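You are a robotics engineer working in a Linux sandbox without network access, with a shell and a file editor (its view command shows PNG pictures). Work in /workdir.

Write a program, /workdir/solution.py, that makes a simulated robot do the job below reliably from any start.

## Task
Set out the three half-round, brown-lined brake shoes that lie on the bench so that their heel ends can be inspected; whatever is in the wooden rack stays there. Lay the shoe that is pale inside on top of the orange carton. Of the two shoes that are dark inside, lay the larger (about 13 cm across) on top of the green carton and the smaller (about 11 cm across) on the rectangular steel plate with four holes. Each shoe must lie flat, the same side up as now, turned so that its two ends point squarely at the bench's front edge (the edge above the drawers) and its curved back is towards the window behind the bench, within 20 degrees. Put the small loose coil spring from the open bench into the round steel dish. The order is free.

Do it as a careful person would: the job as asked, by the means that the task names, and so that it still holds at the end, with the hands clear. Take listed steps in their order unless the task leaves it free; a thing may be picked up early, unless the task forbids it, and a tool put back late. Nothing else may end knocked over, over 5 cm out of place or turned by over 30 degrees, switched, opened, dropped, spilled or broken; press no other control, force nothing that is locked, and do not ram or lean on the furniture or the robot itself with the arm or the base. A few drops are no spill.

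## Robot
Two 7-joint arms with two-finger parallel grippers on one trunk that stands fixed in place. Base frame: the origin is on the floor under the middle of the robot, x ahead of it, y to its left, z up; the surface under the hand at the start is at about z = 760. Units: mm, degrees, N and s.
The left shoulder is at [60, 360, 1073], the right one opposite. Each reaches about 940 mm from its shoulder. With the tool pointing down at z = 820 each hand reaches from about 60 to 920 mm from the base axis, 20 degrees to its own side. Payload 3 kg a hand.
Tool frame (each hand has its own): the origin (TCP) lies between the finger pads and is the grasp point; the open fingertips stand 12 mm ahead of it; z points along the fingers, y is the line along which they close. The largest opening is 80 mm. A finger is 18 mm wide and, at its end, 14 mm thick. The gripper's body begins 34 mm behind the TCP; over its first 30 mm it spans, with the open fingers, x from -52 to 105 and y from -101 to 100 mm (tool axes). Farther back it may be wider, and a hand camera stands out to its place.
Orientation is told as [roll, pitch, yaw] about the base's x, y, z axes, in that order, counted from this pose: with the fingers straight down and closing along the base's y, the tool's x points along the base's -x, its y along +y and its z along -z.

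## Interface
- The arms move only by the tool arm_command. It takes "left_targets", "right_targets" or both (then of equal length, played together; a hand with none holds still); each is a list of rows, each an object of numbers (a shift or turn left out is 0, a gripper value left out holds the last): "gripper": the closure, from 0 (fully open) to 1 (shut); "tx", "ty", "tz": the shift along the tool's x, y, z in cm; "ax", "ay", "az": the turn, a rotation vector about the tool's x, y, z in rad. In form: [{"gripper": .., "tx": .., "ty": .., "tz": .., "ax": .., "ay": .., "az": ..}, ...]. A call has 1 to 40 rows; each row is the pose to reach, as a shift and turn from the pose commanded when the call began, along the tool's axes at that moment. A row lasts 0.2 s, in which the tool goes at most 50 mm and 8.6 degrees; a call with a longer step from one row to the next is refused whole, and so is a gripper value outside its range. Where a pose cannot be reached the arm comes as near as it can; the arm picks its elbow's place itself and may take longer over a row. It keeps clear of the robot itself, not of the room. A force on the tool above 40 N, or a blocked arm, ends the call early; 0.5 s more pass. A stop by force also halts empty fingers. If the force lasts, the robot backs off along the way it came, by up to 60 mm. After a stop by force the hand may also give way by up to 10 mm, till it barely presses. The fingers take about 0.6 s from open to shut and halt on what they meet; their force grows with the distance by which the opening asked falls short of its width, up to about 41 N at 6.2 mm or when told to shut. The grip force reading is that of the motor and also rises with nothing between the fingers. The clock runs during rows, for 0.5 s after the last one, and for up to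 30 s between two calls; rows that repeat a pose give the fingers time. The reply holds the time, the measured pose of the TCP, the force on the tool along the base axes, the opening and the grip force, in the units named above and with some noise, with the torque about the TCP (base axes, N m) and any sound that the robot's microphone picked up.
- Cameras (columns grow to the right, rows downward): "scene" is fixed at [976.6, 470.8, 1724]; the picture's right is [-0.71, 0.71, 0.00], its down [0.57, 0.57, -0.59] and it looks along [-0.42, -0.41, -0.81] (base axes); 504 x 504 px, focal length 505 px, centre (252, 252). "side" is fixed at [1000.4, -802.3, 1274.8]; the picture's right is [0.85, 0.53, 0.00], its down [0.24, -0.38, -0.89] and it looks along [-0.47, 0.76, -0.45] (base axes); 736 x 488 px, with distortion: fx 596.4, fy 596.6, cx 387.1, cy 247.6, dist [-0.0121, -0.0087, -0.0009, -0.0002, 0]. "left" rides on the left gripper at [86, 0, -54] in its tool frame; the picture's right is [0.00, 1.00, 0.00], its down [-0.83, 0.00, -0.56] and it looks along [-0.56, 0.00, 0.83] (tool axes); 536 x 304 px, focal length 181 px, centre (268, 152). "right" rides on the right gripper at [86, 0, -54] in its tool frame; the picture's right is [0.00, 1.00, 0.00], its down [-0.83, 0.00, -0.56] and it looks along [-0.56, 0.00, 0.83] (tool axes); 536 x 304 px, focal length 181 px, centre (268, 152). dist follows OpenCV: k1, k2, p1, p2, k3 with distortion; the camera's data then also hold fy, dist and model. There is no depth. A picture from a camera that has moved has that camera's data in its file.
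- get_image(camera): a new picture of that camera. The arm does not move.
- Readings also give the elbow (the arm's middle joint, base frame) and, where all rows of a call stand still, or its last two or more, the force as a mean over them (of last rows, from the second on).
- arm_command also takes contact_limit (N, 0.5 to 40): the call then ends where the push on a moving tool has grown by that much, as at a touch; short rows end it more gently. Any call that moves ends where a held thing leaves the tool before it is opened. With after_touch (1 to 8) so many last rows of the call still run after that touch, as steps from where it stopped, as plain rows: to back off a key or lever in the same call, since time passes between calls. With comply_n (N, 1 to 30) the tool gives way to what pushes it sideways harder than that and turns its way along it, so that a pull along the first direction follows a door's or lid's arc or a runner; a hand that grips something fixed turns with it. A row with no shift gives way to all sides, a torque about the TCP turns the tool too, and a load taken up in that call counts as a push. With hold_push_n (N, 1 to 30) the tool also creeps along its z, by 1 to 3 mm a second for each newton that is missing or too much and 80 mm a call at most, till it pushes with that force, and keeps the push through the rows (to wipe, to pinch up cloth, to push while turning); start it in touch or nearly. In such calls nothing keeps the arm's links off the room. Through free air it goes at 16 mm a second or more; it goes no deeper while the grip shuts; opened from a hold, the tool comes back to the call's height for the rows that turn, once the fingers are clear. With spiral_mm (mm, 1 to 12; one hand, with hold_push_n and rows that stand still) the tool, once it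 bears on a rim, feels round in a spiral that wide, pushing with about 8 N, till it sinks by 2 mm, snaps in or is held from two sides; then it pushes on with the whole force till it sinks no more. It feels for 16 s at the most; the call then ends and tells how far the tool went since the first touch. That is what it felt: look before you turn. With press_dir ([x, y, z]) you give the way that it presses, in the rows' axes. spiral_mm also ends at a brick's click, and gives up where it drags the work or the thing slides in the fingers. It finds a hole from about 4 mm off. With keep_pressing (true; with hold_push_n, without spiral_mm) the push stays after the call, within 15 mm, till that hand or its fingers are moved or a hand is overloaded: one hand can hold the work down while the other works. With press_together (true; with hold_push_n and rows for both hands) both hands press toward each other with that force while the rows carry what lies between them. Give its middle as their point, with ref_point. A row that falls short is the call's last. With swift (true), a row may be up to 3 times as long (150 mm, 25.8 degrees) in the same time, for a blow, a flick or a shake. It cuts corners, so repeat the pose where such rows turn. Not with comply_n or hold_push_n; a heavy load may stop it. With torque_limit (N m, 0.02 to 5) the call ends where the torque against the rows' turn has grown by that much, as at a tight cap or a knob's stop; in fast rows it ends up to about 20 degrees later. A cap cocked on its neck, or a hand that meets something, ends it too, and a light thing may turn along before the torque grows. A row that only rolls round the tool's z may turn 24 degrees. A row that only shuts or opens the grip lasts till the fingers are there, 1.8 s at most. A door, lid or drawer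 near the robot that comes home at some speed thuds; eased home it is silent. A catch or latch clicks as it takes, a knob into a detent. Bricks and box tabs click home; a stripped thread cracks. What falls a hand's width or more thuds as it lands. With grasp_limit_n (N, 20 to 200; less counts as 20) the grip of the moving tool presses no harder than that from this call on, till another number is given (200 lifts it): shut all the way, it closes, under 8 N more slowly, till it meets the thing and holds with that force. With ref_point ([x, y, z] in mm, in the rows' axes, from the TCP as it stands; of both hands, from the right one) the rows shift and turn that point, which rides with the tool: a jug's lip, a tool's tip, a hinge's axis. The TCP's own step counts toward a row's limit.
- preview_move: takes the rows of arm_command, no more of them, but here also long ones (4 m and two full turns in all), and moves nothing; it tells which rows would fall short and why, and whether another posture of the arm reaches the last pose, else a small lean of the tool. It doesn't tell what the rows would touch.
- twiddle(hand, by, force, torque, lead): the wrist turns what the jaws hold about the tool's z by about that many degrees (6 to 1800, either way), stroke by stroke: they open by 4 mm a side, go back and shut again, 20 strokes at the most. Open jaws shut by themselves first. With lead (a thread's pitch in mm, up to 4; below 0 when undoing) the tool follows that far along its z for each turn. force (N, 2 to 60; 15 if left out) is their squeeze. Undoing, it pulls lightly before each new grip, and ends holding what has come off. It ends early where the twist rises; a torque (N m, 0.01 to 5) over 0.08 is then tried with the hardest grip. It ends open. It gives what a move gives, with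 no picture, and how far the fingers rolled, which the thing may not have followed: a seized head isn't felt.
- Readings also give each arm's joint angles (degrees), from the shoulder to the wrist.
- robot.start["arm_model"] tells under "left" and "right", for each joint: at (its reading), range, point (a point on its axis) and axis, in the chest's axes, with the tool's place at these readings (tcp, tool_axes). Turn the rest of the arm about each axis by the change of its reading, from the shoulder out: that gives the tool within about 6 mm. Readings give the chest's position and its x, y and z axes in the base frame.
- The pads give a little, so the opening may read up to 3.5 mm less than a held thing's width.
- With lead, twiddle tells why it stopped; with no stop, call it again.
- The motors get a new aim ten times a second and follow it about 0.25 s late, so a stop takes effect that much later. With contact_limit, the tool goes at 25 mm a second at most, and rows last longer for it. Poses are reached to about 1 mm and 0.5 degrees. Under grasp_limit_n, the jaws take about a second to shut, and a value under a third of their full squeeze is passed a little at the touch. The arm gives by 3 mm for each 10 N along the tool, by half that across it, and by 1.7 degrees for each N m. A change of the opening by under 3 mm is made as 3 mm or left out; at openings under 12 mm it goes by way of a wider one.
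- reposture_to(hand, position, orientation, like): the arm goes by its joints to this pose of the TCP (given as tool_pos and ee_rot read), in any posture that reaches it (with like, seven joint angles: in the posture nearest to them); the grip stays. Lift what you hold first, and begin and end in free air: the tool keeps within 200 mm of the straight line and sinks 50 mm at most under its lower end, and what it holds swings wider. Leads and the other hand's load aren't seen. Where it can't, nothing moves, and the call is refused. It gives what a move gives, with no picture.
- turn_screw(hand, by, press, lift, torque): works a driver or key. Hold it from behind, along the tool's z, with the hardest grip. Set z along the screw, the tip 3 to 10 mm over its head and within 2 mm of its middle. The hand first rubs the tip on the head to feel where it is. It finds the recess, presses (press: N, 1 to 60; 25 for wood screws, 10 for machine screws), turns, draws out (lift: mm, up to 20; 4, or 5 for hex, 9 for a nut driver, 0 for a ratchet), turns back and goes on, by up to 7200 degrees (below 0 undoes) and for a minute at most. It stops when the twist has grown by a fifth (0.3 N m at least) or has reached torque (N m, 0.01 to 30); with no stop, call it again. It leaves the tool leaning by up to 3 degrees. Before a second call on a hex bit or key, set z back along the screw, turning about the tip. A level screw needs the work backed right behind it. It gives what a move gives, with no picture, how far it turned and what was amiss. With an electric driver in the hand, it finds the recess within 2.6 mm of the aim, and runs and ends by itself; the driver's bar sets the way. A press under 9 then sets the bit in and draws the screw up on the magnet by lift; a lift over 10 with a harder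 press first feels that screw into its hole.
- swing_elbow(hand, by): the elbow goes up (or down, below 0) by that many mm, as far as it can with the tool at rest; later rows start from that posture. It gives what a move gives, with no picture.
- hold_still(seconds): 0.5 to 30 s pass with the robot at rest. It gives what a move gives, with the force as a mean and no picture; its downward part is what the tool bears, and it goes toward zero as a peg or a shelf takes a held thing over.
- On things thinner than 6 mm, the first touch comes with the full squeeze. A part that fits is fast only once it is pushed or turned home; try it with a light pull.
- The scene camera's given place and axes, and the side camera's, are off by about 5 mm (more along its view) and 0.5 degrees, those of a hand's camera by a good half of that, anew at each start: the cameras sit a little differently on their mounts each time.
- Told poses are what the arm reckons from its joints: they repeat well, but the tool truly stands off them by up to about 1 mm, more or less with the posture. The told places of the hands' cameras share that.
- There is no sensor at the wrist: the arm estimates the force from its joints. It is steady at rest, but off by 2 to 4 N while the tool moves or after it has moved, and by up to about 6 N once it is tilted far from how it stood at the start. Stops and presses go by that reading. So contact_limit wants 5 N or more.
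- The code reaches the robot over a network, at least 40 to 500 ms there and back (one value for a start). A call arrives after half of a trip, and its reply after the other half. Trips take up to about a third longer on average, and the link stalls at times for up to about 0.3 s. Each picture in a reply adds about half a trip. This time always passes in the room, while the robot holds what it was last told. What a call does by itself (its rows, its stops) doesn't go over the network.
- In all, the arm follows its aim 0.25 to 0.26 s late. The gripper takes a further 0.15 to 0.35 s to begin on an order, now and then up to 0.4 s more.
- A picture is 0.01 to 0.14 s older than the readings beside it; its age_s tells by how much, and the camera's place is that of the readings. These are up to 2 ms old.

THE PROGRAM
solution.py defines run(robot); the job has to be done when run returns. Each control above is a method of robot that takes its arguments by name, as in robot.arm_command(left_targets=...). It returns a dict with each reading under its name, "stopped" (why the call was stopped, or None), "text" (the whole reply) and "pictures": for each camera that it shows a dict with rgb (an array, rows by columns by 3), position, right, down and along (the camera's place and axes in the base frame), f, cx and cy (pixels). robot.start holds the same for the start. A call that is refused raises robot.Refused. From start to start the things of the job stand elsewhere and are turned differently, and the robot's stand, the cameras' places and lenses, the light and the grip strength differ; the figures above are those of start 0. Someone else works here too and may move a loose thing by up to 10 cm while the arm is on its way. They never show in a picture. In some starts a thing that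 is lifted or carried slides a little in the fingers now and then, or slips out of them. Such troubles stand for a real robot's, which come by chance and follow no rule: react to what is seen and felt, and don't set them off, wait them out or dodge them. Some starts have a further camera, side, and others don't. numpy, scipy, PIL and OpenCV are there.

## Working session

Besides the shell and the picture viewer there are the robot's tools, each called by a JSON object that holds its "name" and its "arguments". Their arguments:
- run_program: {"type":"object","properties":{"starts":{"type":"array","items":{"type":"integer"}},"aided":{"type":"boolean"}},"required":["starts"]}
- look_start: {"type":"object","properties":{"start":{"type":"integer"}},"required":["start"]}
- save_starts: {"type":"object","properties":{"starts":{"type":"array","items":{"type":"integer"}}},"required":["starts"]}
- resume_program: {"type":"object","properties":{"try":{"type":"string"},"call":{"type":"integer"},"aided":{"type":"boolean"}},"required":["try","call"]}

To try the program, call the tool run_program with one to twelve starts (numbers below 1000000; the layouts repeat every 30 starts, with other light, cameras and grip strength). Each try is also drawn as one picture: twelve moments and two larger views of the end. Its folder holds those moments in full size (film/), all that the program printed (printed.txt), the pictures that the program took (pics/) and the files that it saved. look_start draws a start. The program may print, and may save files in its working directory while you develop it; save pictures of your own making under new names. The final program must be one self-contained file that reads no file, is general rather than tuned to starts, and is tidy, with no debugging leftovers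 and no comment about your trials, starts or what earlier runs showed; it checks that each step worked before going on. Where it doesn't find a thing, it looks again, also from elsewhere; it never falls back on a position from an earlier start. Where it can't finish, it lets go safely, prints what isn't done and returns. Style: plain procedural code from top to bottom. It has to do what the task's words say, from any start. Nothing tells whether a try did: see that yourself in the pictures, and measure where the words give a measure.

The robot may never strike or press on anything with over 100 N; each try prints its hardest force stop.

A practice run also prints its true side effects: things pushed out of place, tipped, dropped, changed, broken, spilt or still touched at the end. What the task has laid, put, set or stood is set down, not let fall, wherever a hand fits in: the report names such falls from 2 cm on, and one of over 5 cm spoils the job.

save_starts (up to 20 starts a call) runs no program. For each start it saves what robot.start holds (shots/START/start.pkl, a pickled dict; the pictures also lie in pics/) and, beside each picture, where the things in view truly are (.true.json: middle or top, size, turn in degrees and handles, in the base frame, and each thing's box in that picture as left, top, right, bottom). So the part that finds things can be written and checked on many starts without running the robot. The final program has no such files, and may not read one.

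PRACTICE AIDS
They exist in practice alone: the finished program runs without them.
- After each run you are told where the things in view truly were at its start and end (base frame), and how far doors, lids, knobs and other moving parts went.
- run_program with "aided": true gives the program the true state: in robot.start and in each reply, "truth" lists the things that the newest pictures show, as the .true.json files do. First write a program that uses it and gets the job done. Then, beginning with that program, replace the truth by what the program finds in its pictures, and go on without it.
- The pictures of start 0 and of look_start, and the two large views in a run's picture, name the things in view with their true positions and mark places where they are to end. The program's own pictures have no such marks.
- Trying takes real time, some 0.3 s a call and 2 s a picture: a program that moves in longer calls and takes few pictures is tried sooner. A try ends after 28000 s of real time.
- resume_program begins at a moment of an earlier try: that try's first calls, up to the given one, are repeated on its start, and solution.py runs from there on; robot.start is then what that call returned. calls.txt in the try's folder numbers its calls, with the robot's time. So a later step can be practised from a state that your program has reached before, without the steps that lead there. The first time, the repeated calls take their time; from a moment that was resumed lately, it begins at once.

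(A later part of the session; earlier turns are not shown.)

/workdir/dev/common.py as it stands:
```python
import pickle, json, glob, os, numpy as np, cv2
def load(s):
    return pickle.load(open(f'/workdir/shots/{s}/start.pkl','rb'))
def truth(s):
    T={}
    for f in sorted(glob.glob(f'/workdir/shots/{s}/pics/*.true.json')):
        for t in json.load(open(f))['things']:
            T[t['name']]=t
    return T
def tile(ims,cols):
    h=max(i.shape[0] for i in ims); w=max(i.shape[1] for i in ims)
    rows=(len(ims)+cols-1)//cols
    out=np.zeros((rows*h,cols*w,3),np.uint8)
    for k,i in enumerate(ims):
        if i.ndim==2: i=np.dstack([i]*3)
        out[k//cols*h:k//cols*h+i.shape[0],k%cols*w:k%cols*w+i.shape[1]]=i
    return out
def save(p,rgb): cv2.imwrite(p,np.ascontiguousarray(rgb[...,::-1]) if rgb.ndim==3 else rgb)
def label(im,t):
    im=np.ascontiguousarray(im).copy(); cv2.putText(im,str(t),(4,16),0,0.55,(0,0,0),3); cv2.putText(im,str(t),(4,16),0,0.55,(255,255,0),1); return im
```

View /workdir/dev/a.png

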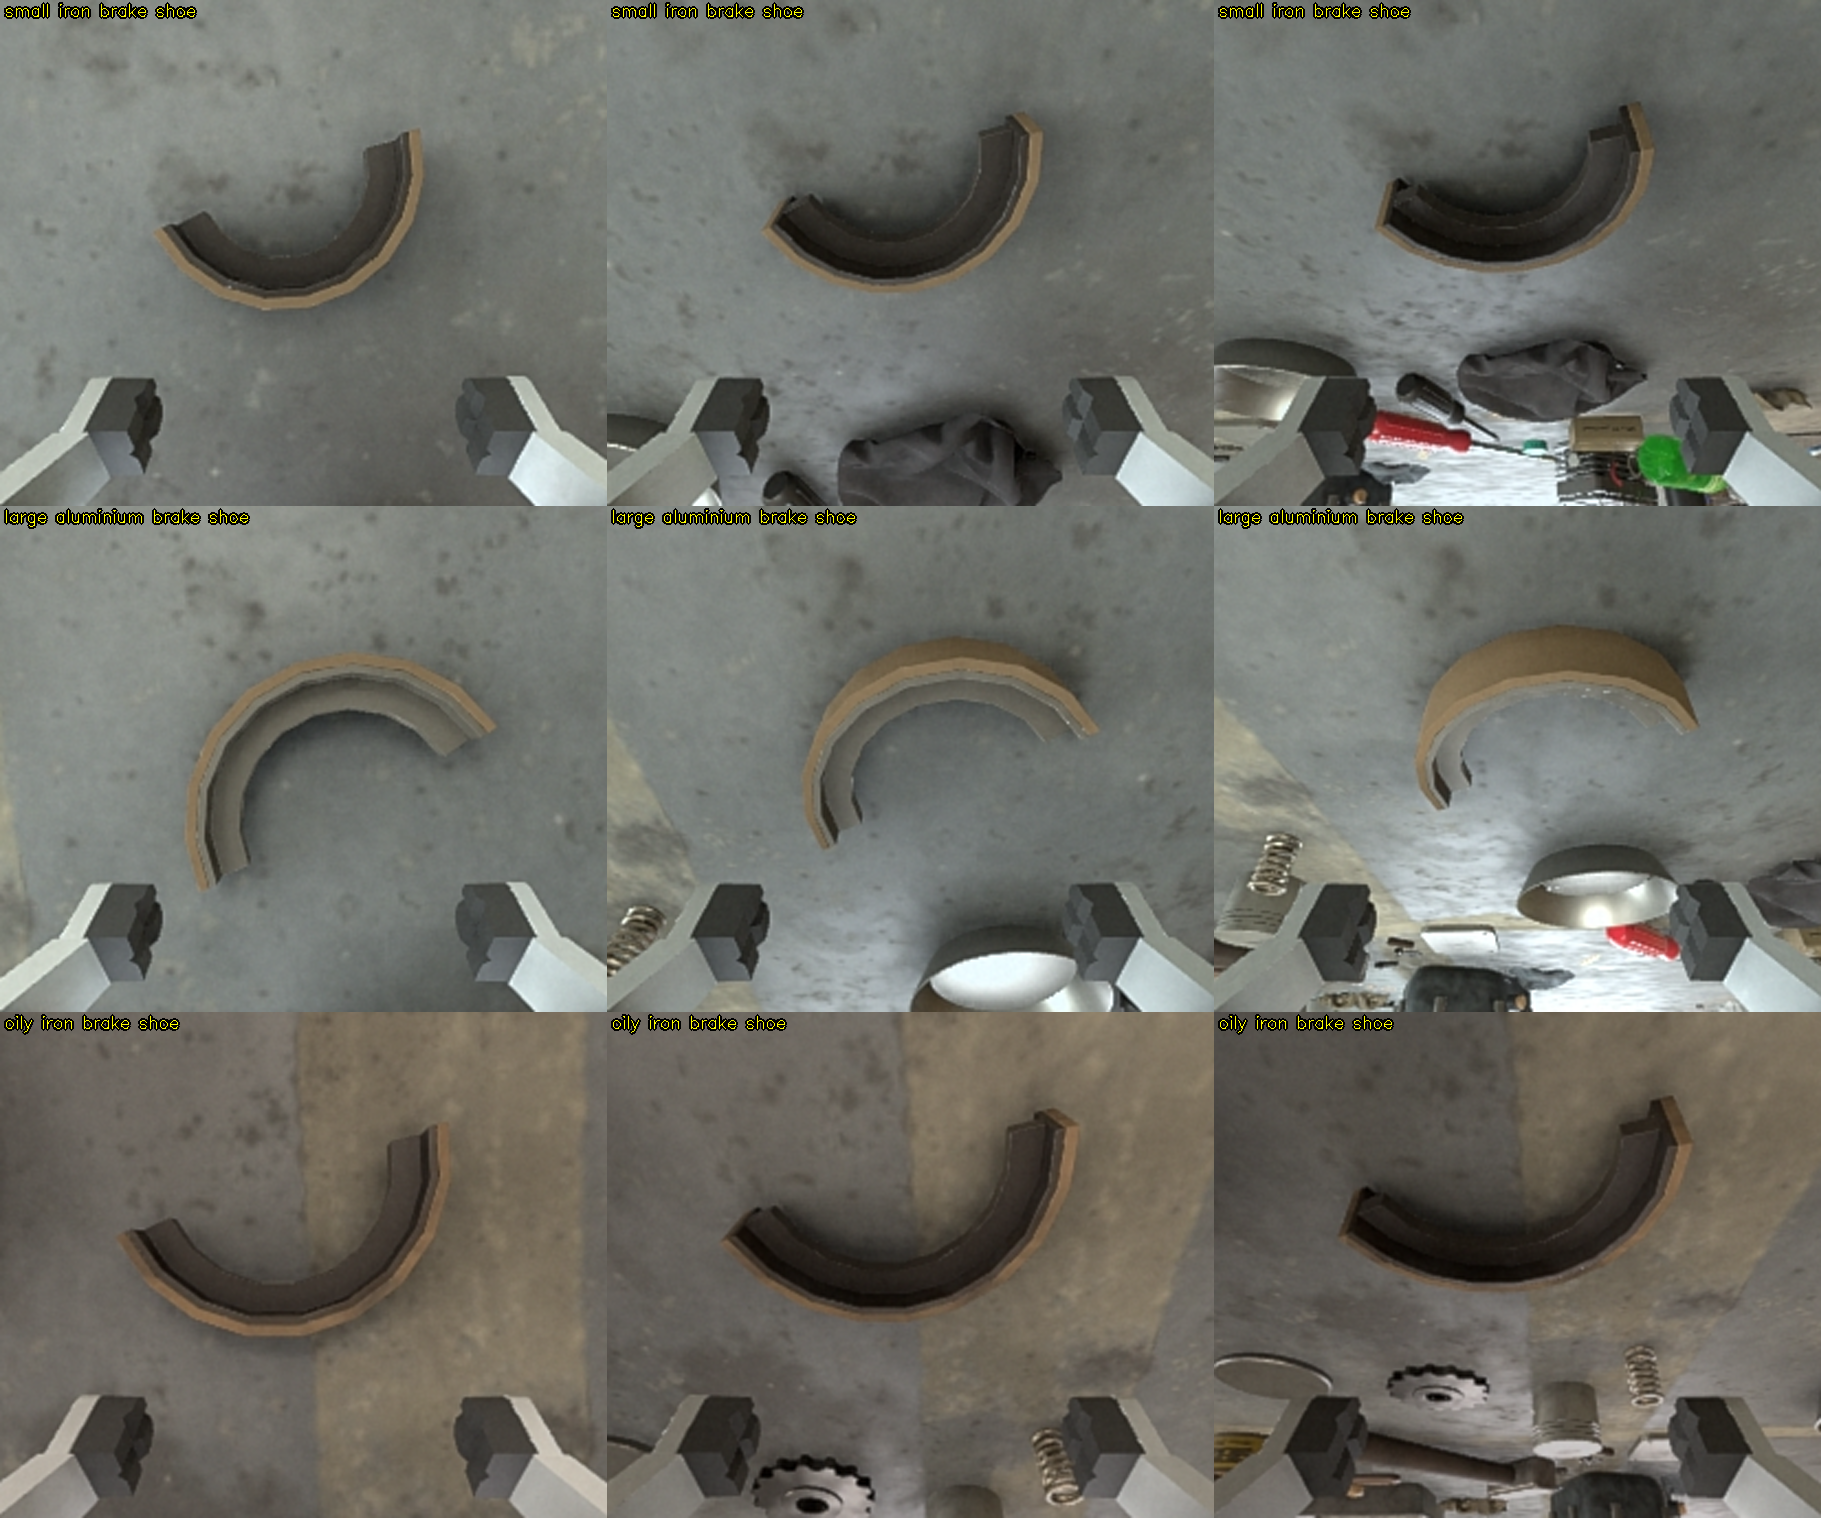

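View /workdir/dev/b.png

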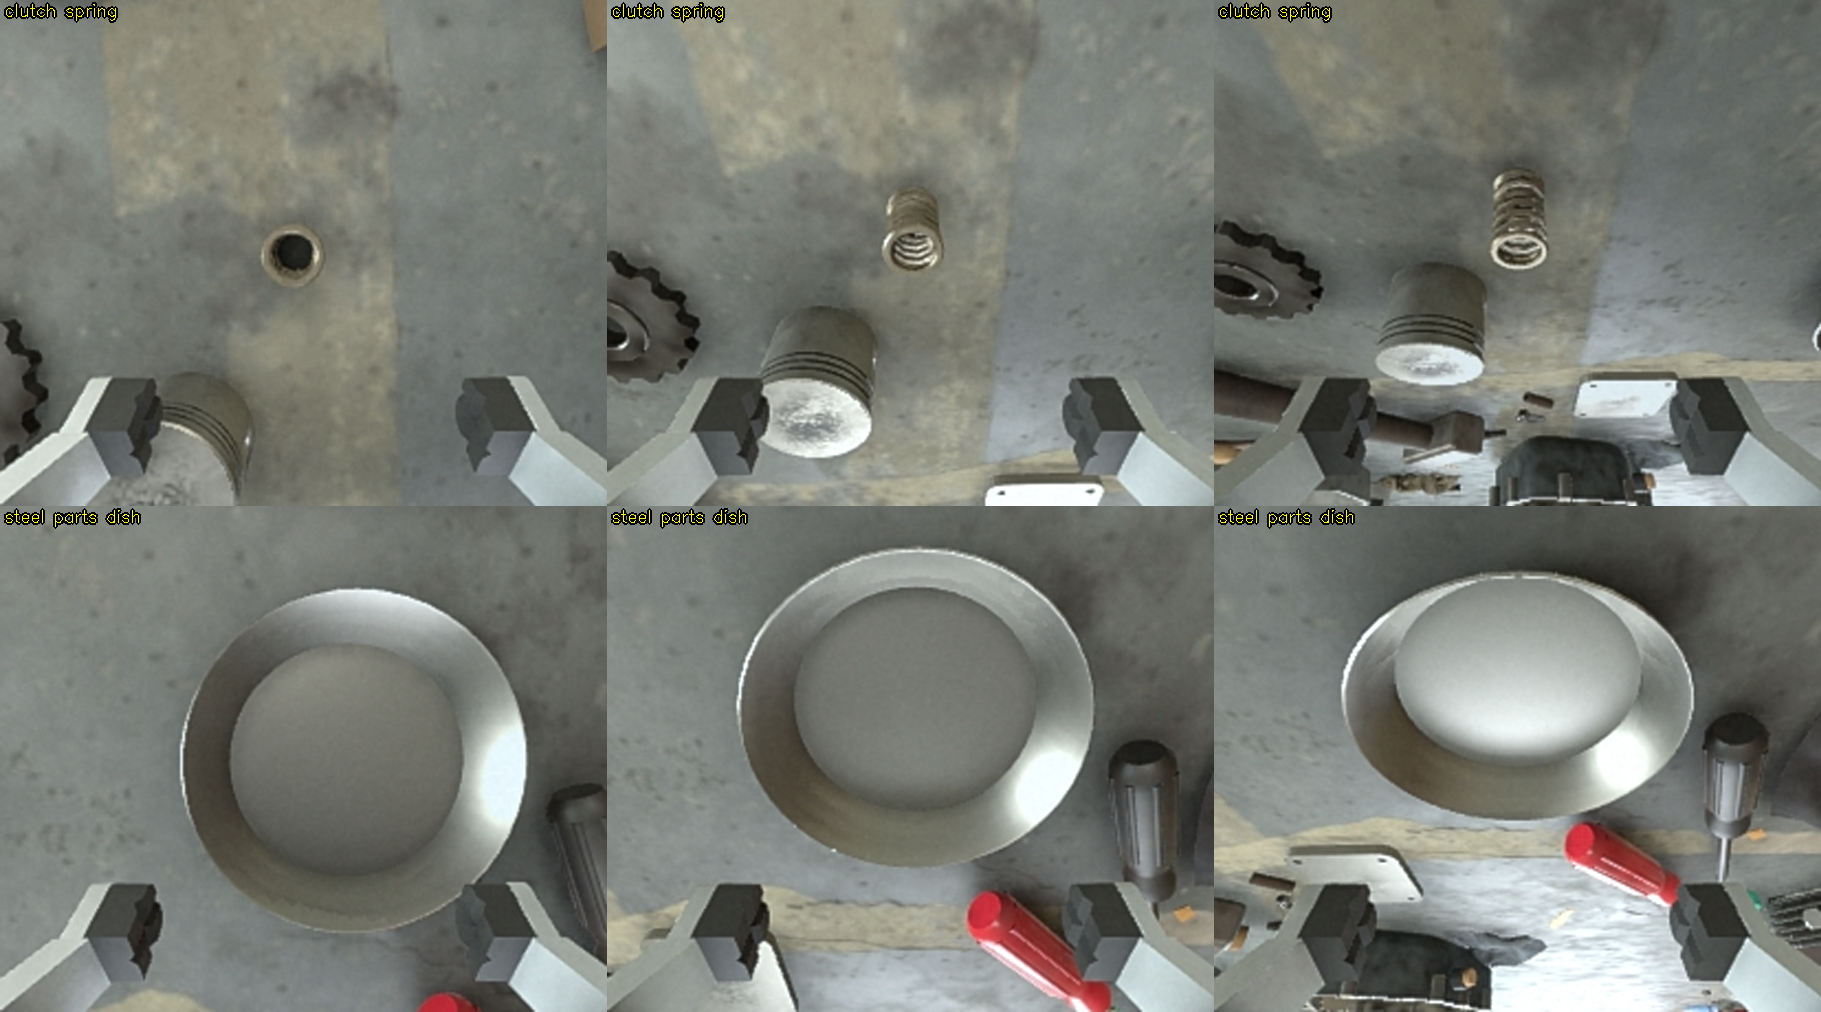

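```bash
cd /workdir/dev; cat >> common.py <<'E'
def project(p,P):
    d=np.asarray(P,float)-p['position']; z=d@p['along']
    return np.stack([p['cx']+p['f']*(d@p['right'])/z, p['cy']+p.get('fy',p['f'])*(d@p['down'])/z],-1)
def rect(p,c,z,half,res,yaw=0,off=-0.5):
    g=np.arange(-half,half+1e-6,res); u,v=np.meshgrid(g,g,indexing='xy'); a=np.radians(yaw)
    X=c[0]+u*np.cos(a)+v*np.sin(a); Y=c[1]+u*np.sin(a)-v*np.cos(a)
    q=(project(p,np.dstack([X,Y,X*0+z]))+off).astype(np.float32)
    return cv2.remap(p['rgb'],q[...,0],q[...,1],cv2.INTER_CUBIC)
E
python3 -c "
from common import *
sh=pickle.load(open('../runs/002_start0/close.pkl','rb'))
T=truth(0); ims=[]
for k in (0,1,2,3,4,5,12,13,14):
    t,p,_=sh[k]; im=rect(p,T[t]['centre'],785,75,0.25,T[t]['yaw'])
    for g in range(0,601,40):
        im[g,::4]=(255,255,0) if g!=300 else (255,0,0); im[::4,g]=(255,255,0)
    cv2.drawMarker(im,(300,300),(255,0,0))
    ims.append(im)
save('a.png',tile(ims,3))
"
```

```text
(no output)
```

View /workdir/dev/a.png

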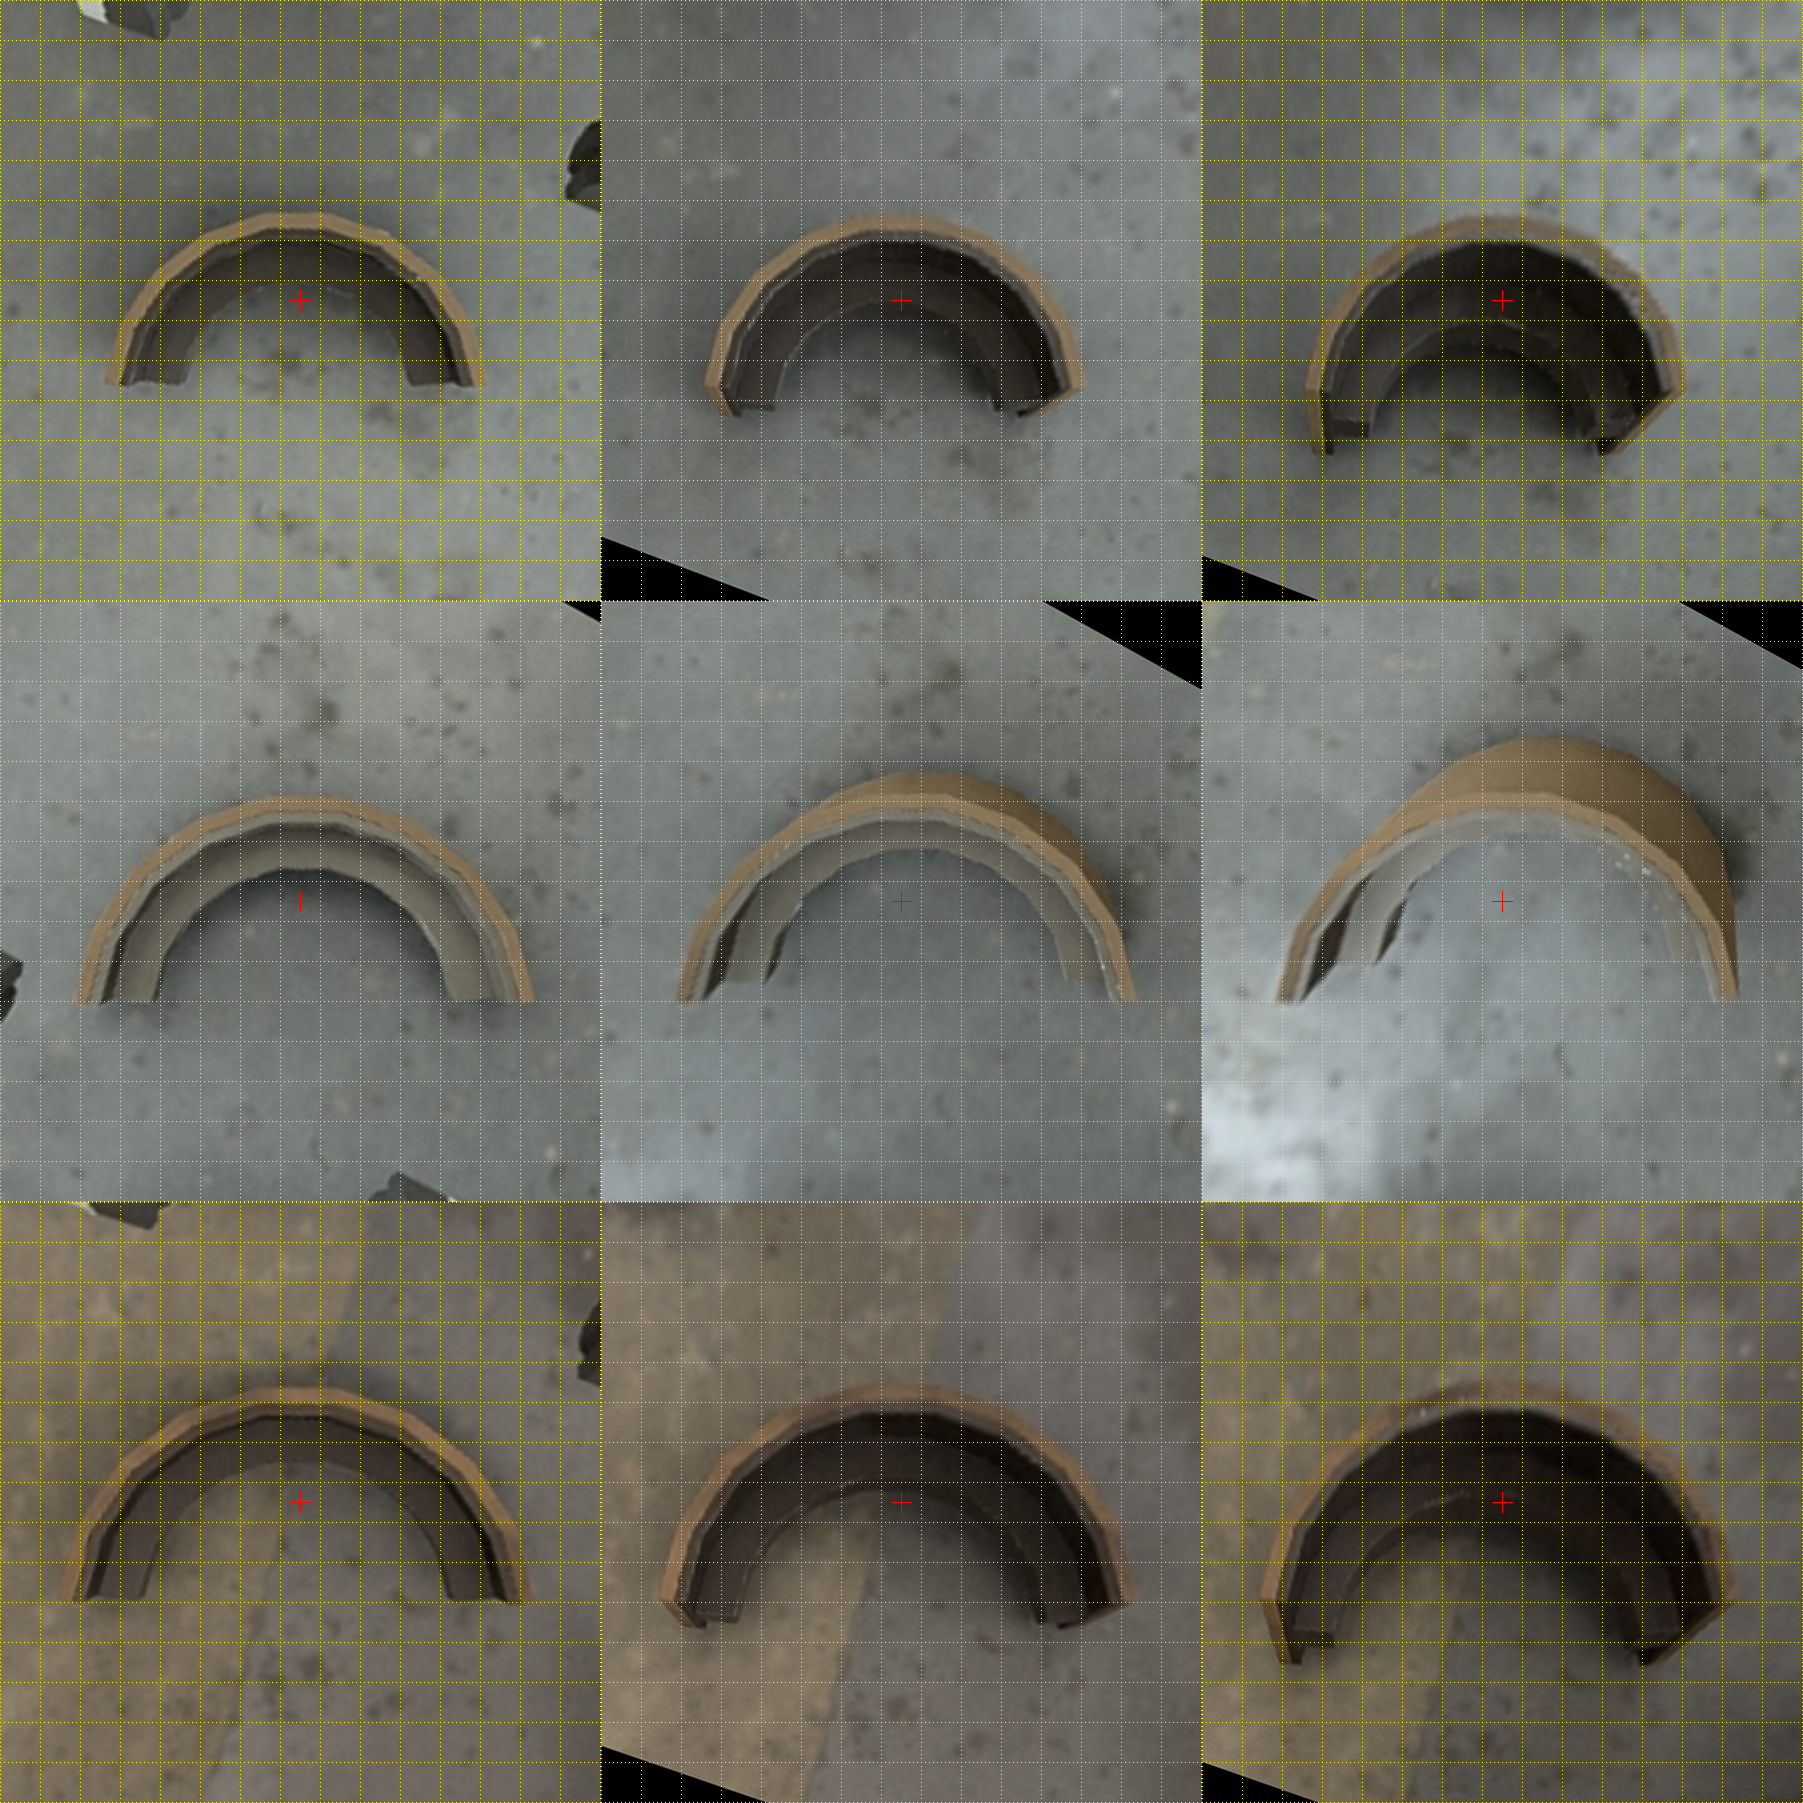

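```bash
cd /workdir/dev; python3 -c "
from common import *
def off(s):
    c=truth(s)['thrust plate']['centre']; return np.array([c[0]-700,c[1]+190,0])
def ray(s,u,v):
    p=load(s)['pictures']['scene']; d=p['along']+p['right']*(u-p['cx'])/p['f']+p['down']*(v-p['cy'])/p['f']
    return p['position']-off(s), d/np.linalg.norm(d)
def tri(rs):
    A=sum(np.eye(3)-np.outer(d,d) for o,d in rs); b=sum((np.eye(3)-np.outer(d,d))@o for o,d in rs); return np.linalg.solve(A,b)
print('bottle top',tri([ray(7,103,47),ray(4,218,385),ray(5,20,248),ray(13,78,428)]))
ims=[]
for s in (6,10,18,19,16,3):
    p=load(s)['pictures']['scene']; o=off(s)
    im=rect(p,np.array([800,0,0])+o,760,800,2.5)
    for g in range(0,641,40): im[g,::4]=(255,255,0); im[::4,g]=(255,255,0)
    ims.append(label(im,s))
save('a.png',tile(ims,3))
"
```

```text
bottle top [ 898.23694405 -533.62231529 1038.84902646]
```

View /workdir/dev/a.png

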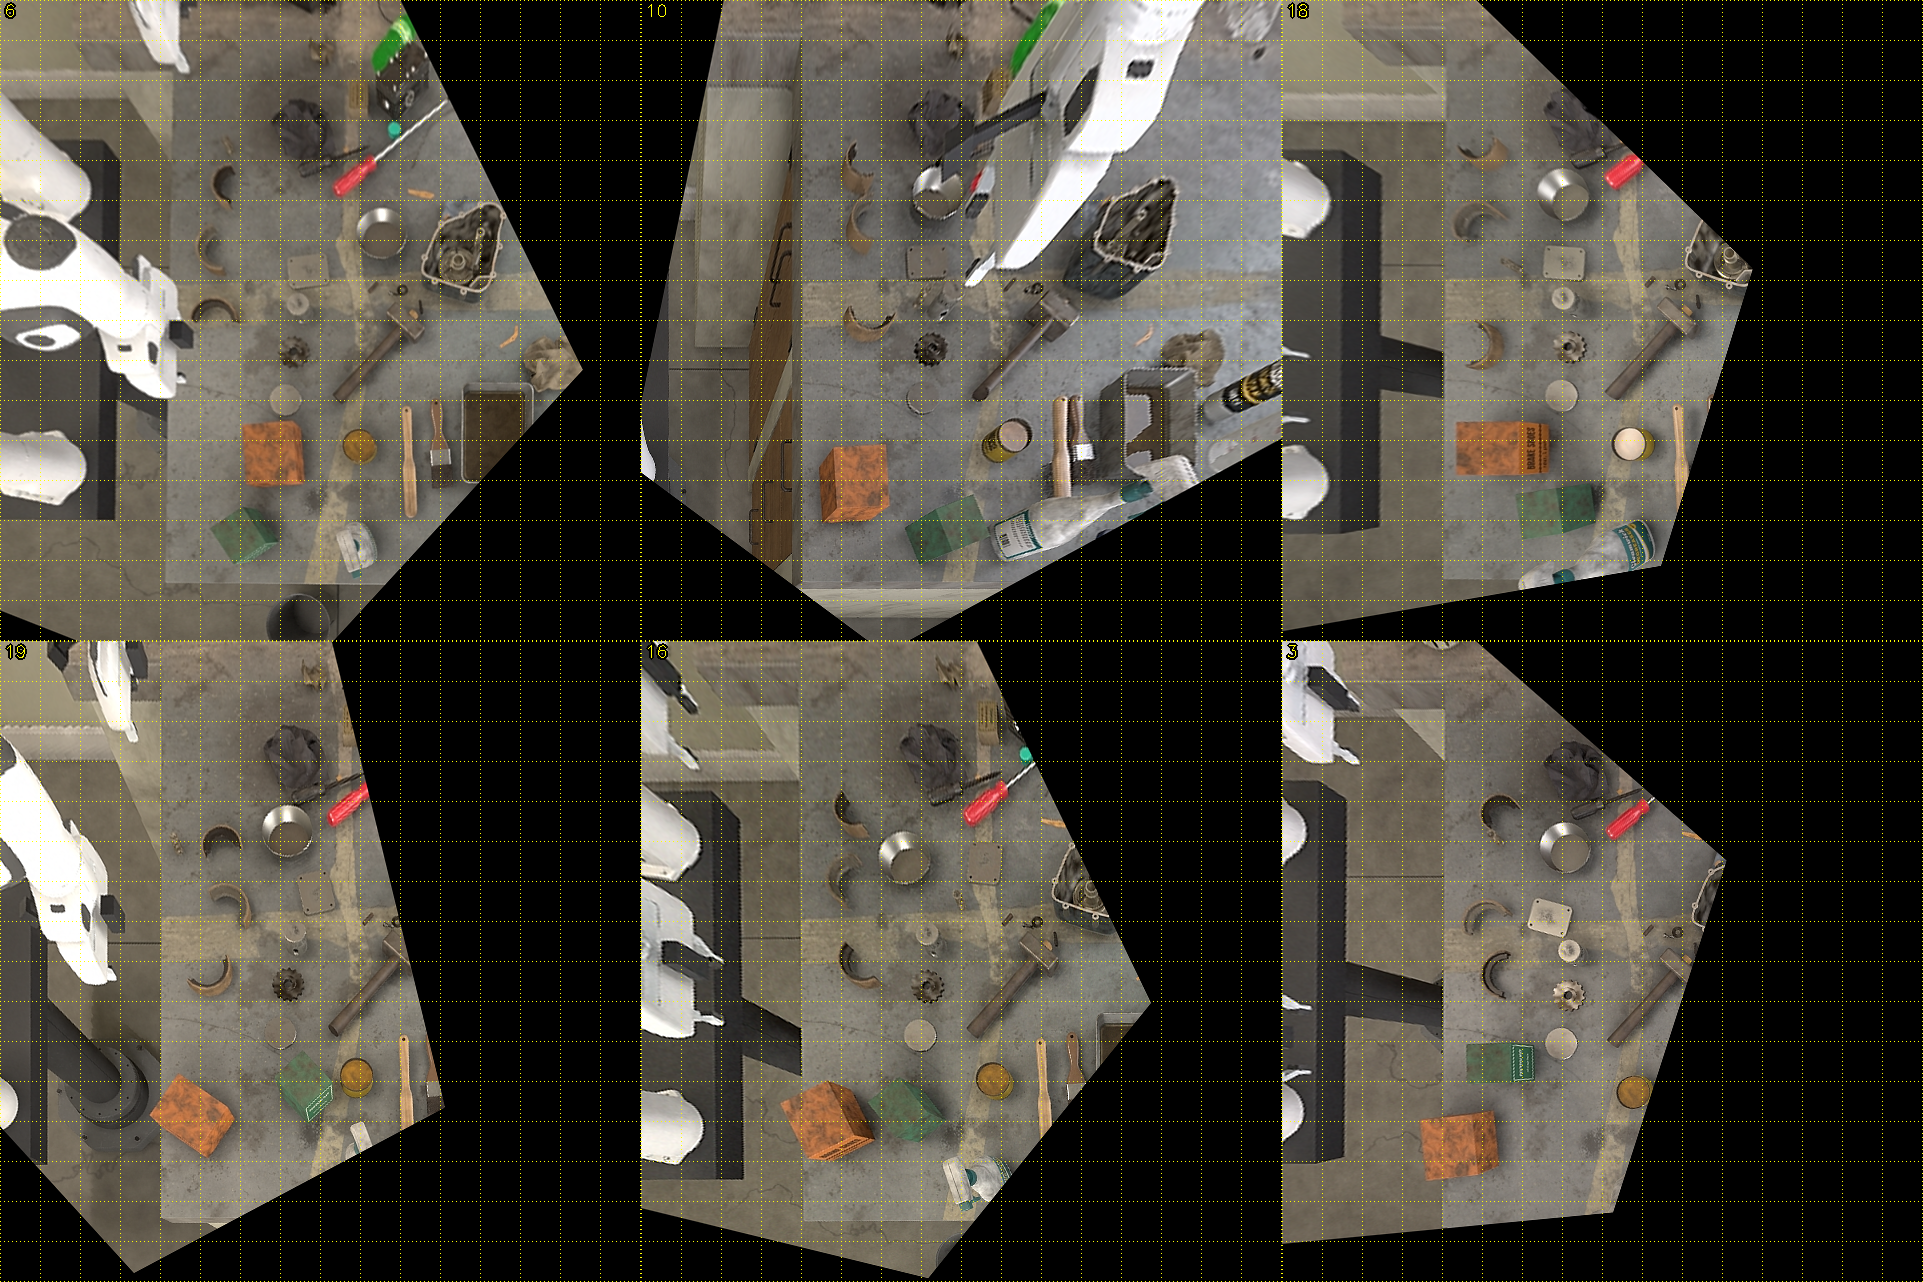

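```bash
cd /workdir; cat > dev/base1.py <<'E'
import numpy as np, pickle, time, os
from scipy.spatial.transform import Rotation as Rot
R0=np.diag([-1.,1.,-1.])
class S: pass
def axes(yaw,pitch): return Rot.from_euler('xyz',[0,pitch,yaw],degrees=True).as_matrix()@R0
def begin(robot):
    S.robot=robot; S.r=robot.start; S.at={h:np.array([*S.r[h+'_tool_pos'],0,0.]) for h in ('left','right')}; S.shots=[]
def pose(h): return np.array(S.r[h+'_tool_pos']), Rot.from_euler('xyz',S.r[h+'_ee_rot'],degrees=True).as_matrix()@R0
def rows_of(h,way,grip=None):
    p0,Q0=pose(h); rows=[]
    for w in way:
        t=Q0.T@(w[:3]-p0)/10; a=Rot.from_matrix(Q0.T@axes(w[3],w[4])).as_rotvec()
        r=dict(zip(('tx','ty','tz','ax','ay','az'),map(float,[*t,*a])))
        if grip is not None: r['gripper']=grip
        rows.append(r)
    return rows
def move(h,*goals,step=40,grip=None,**kw):
    a=S.at[h].copy(); a[:3]=pose(h)[0]; way=[]
    for g in goals:
        g=np.array(g,float); n=int(max(1,np.ceil(np.linalg.norm((g-a)[:3])/step),np.ceil(np.hypot(*(g-a)[3:])/7.5)))
        way+=[a+(g-a)*k/n for k in range(1,n+1)]; a=g
    for k in range(0,len(way),22):
        S.r=S.robot.arm_command(**{h+'_targets':rows_of(h,way[k:k+22],grip)},**kw)
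        if S.r['stopped']: break
    S.at[h]=a
    q,M=pose(h)
    print('move',h,a.round(1),'err',(q-a[:3]).round(1),np.degrees(Rot.from_matrix(M.T@axes(*a[3:])).magnitude()).round(1),S.r['stopped'],S.r[h+'_joint angles'],'t',S.r['time_s'],'gap',S.r[h+'_finger_gap'],'F',S.r[h+'_ft_force'])
def snap(h,tag):
    r=S.robot.get_image(camera=h)
    S.shots.append(dict(tag=tag,hand=h,pic=r['pictures'][h],truth=r.get('truth'),tool=pose(h),gap=S.r[h+'_finger_gap']))
E
cat > solution.py <<'E'
import sys; sys.path.insert(0,'/workdir/dev')
from base1 import *
def run(robot):
    begin(robot)
    try:
        move('right',[430,-450,1030,0,10])
        for h,s in (('left',1),('right',-1)):
            L=[(450,450,990,0,10),(450,250,990,0,10),(450,50,990,0,10),(620,50,990,0,0),(620,250,990,0,0),(620,450,990,0,0)]
            L+=[(760,450,990,0,0),(760,250,990,0,0),(720,80,990,0,0),(700,250,990,-90,10),(800,150,980,-180,25),(820,380,980,-180,25),(600,380,990,-180,10),(600,120,990,-180,10)] if s>0 else [(760,250,990,0,0),(720,80,990,0,0),(700,250,990,-90,10),(800,180,980,-180,25),(600,180,990,-180,10),(560,420,990,-180,10)]
            for x,y,z,a,p in L:
                move(h,[x,y*s,z,a*s,p]); snap(h,'survey')
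            move(h,[430,450*s,1030,0,10])
    finally:
        pickle.dump(S.shots,open('shots.pkl','wb'))
E
```

```text
(no output)
```

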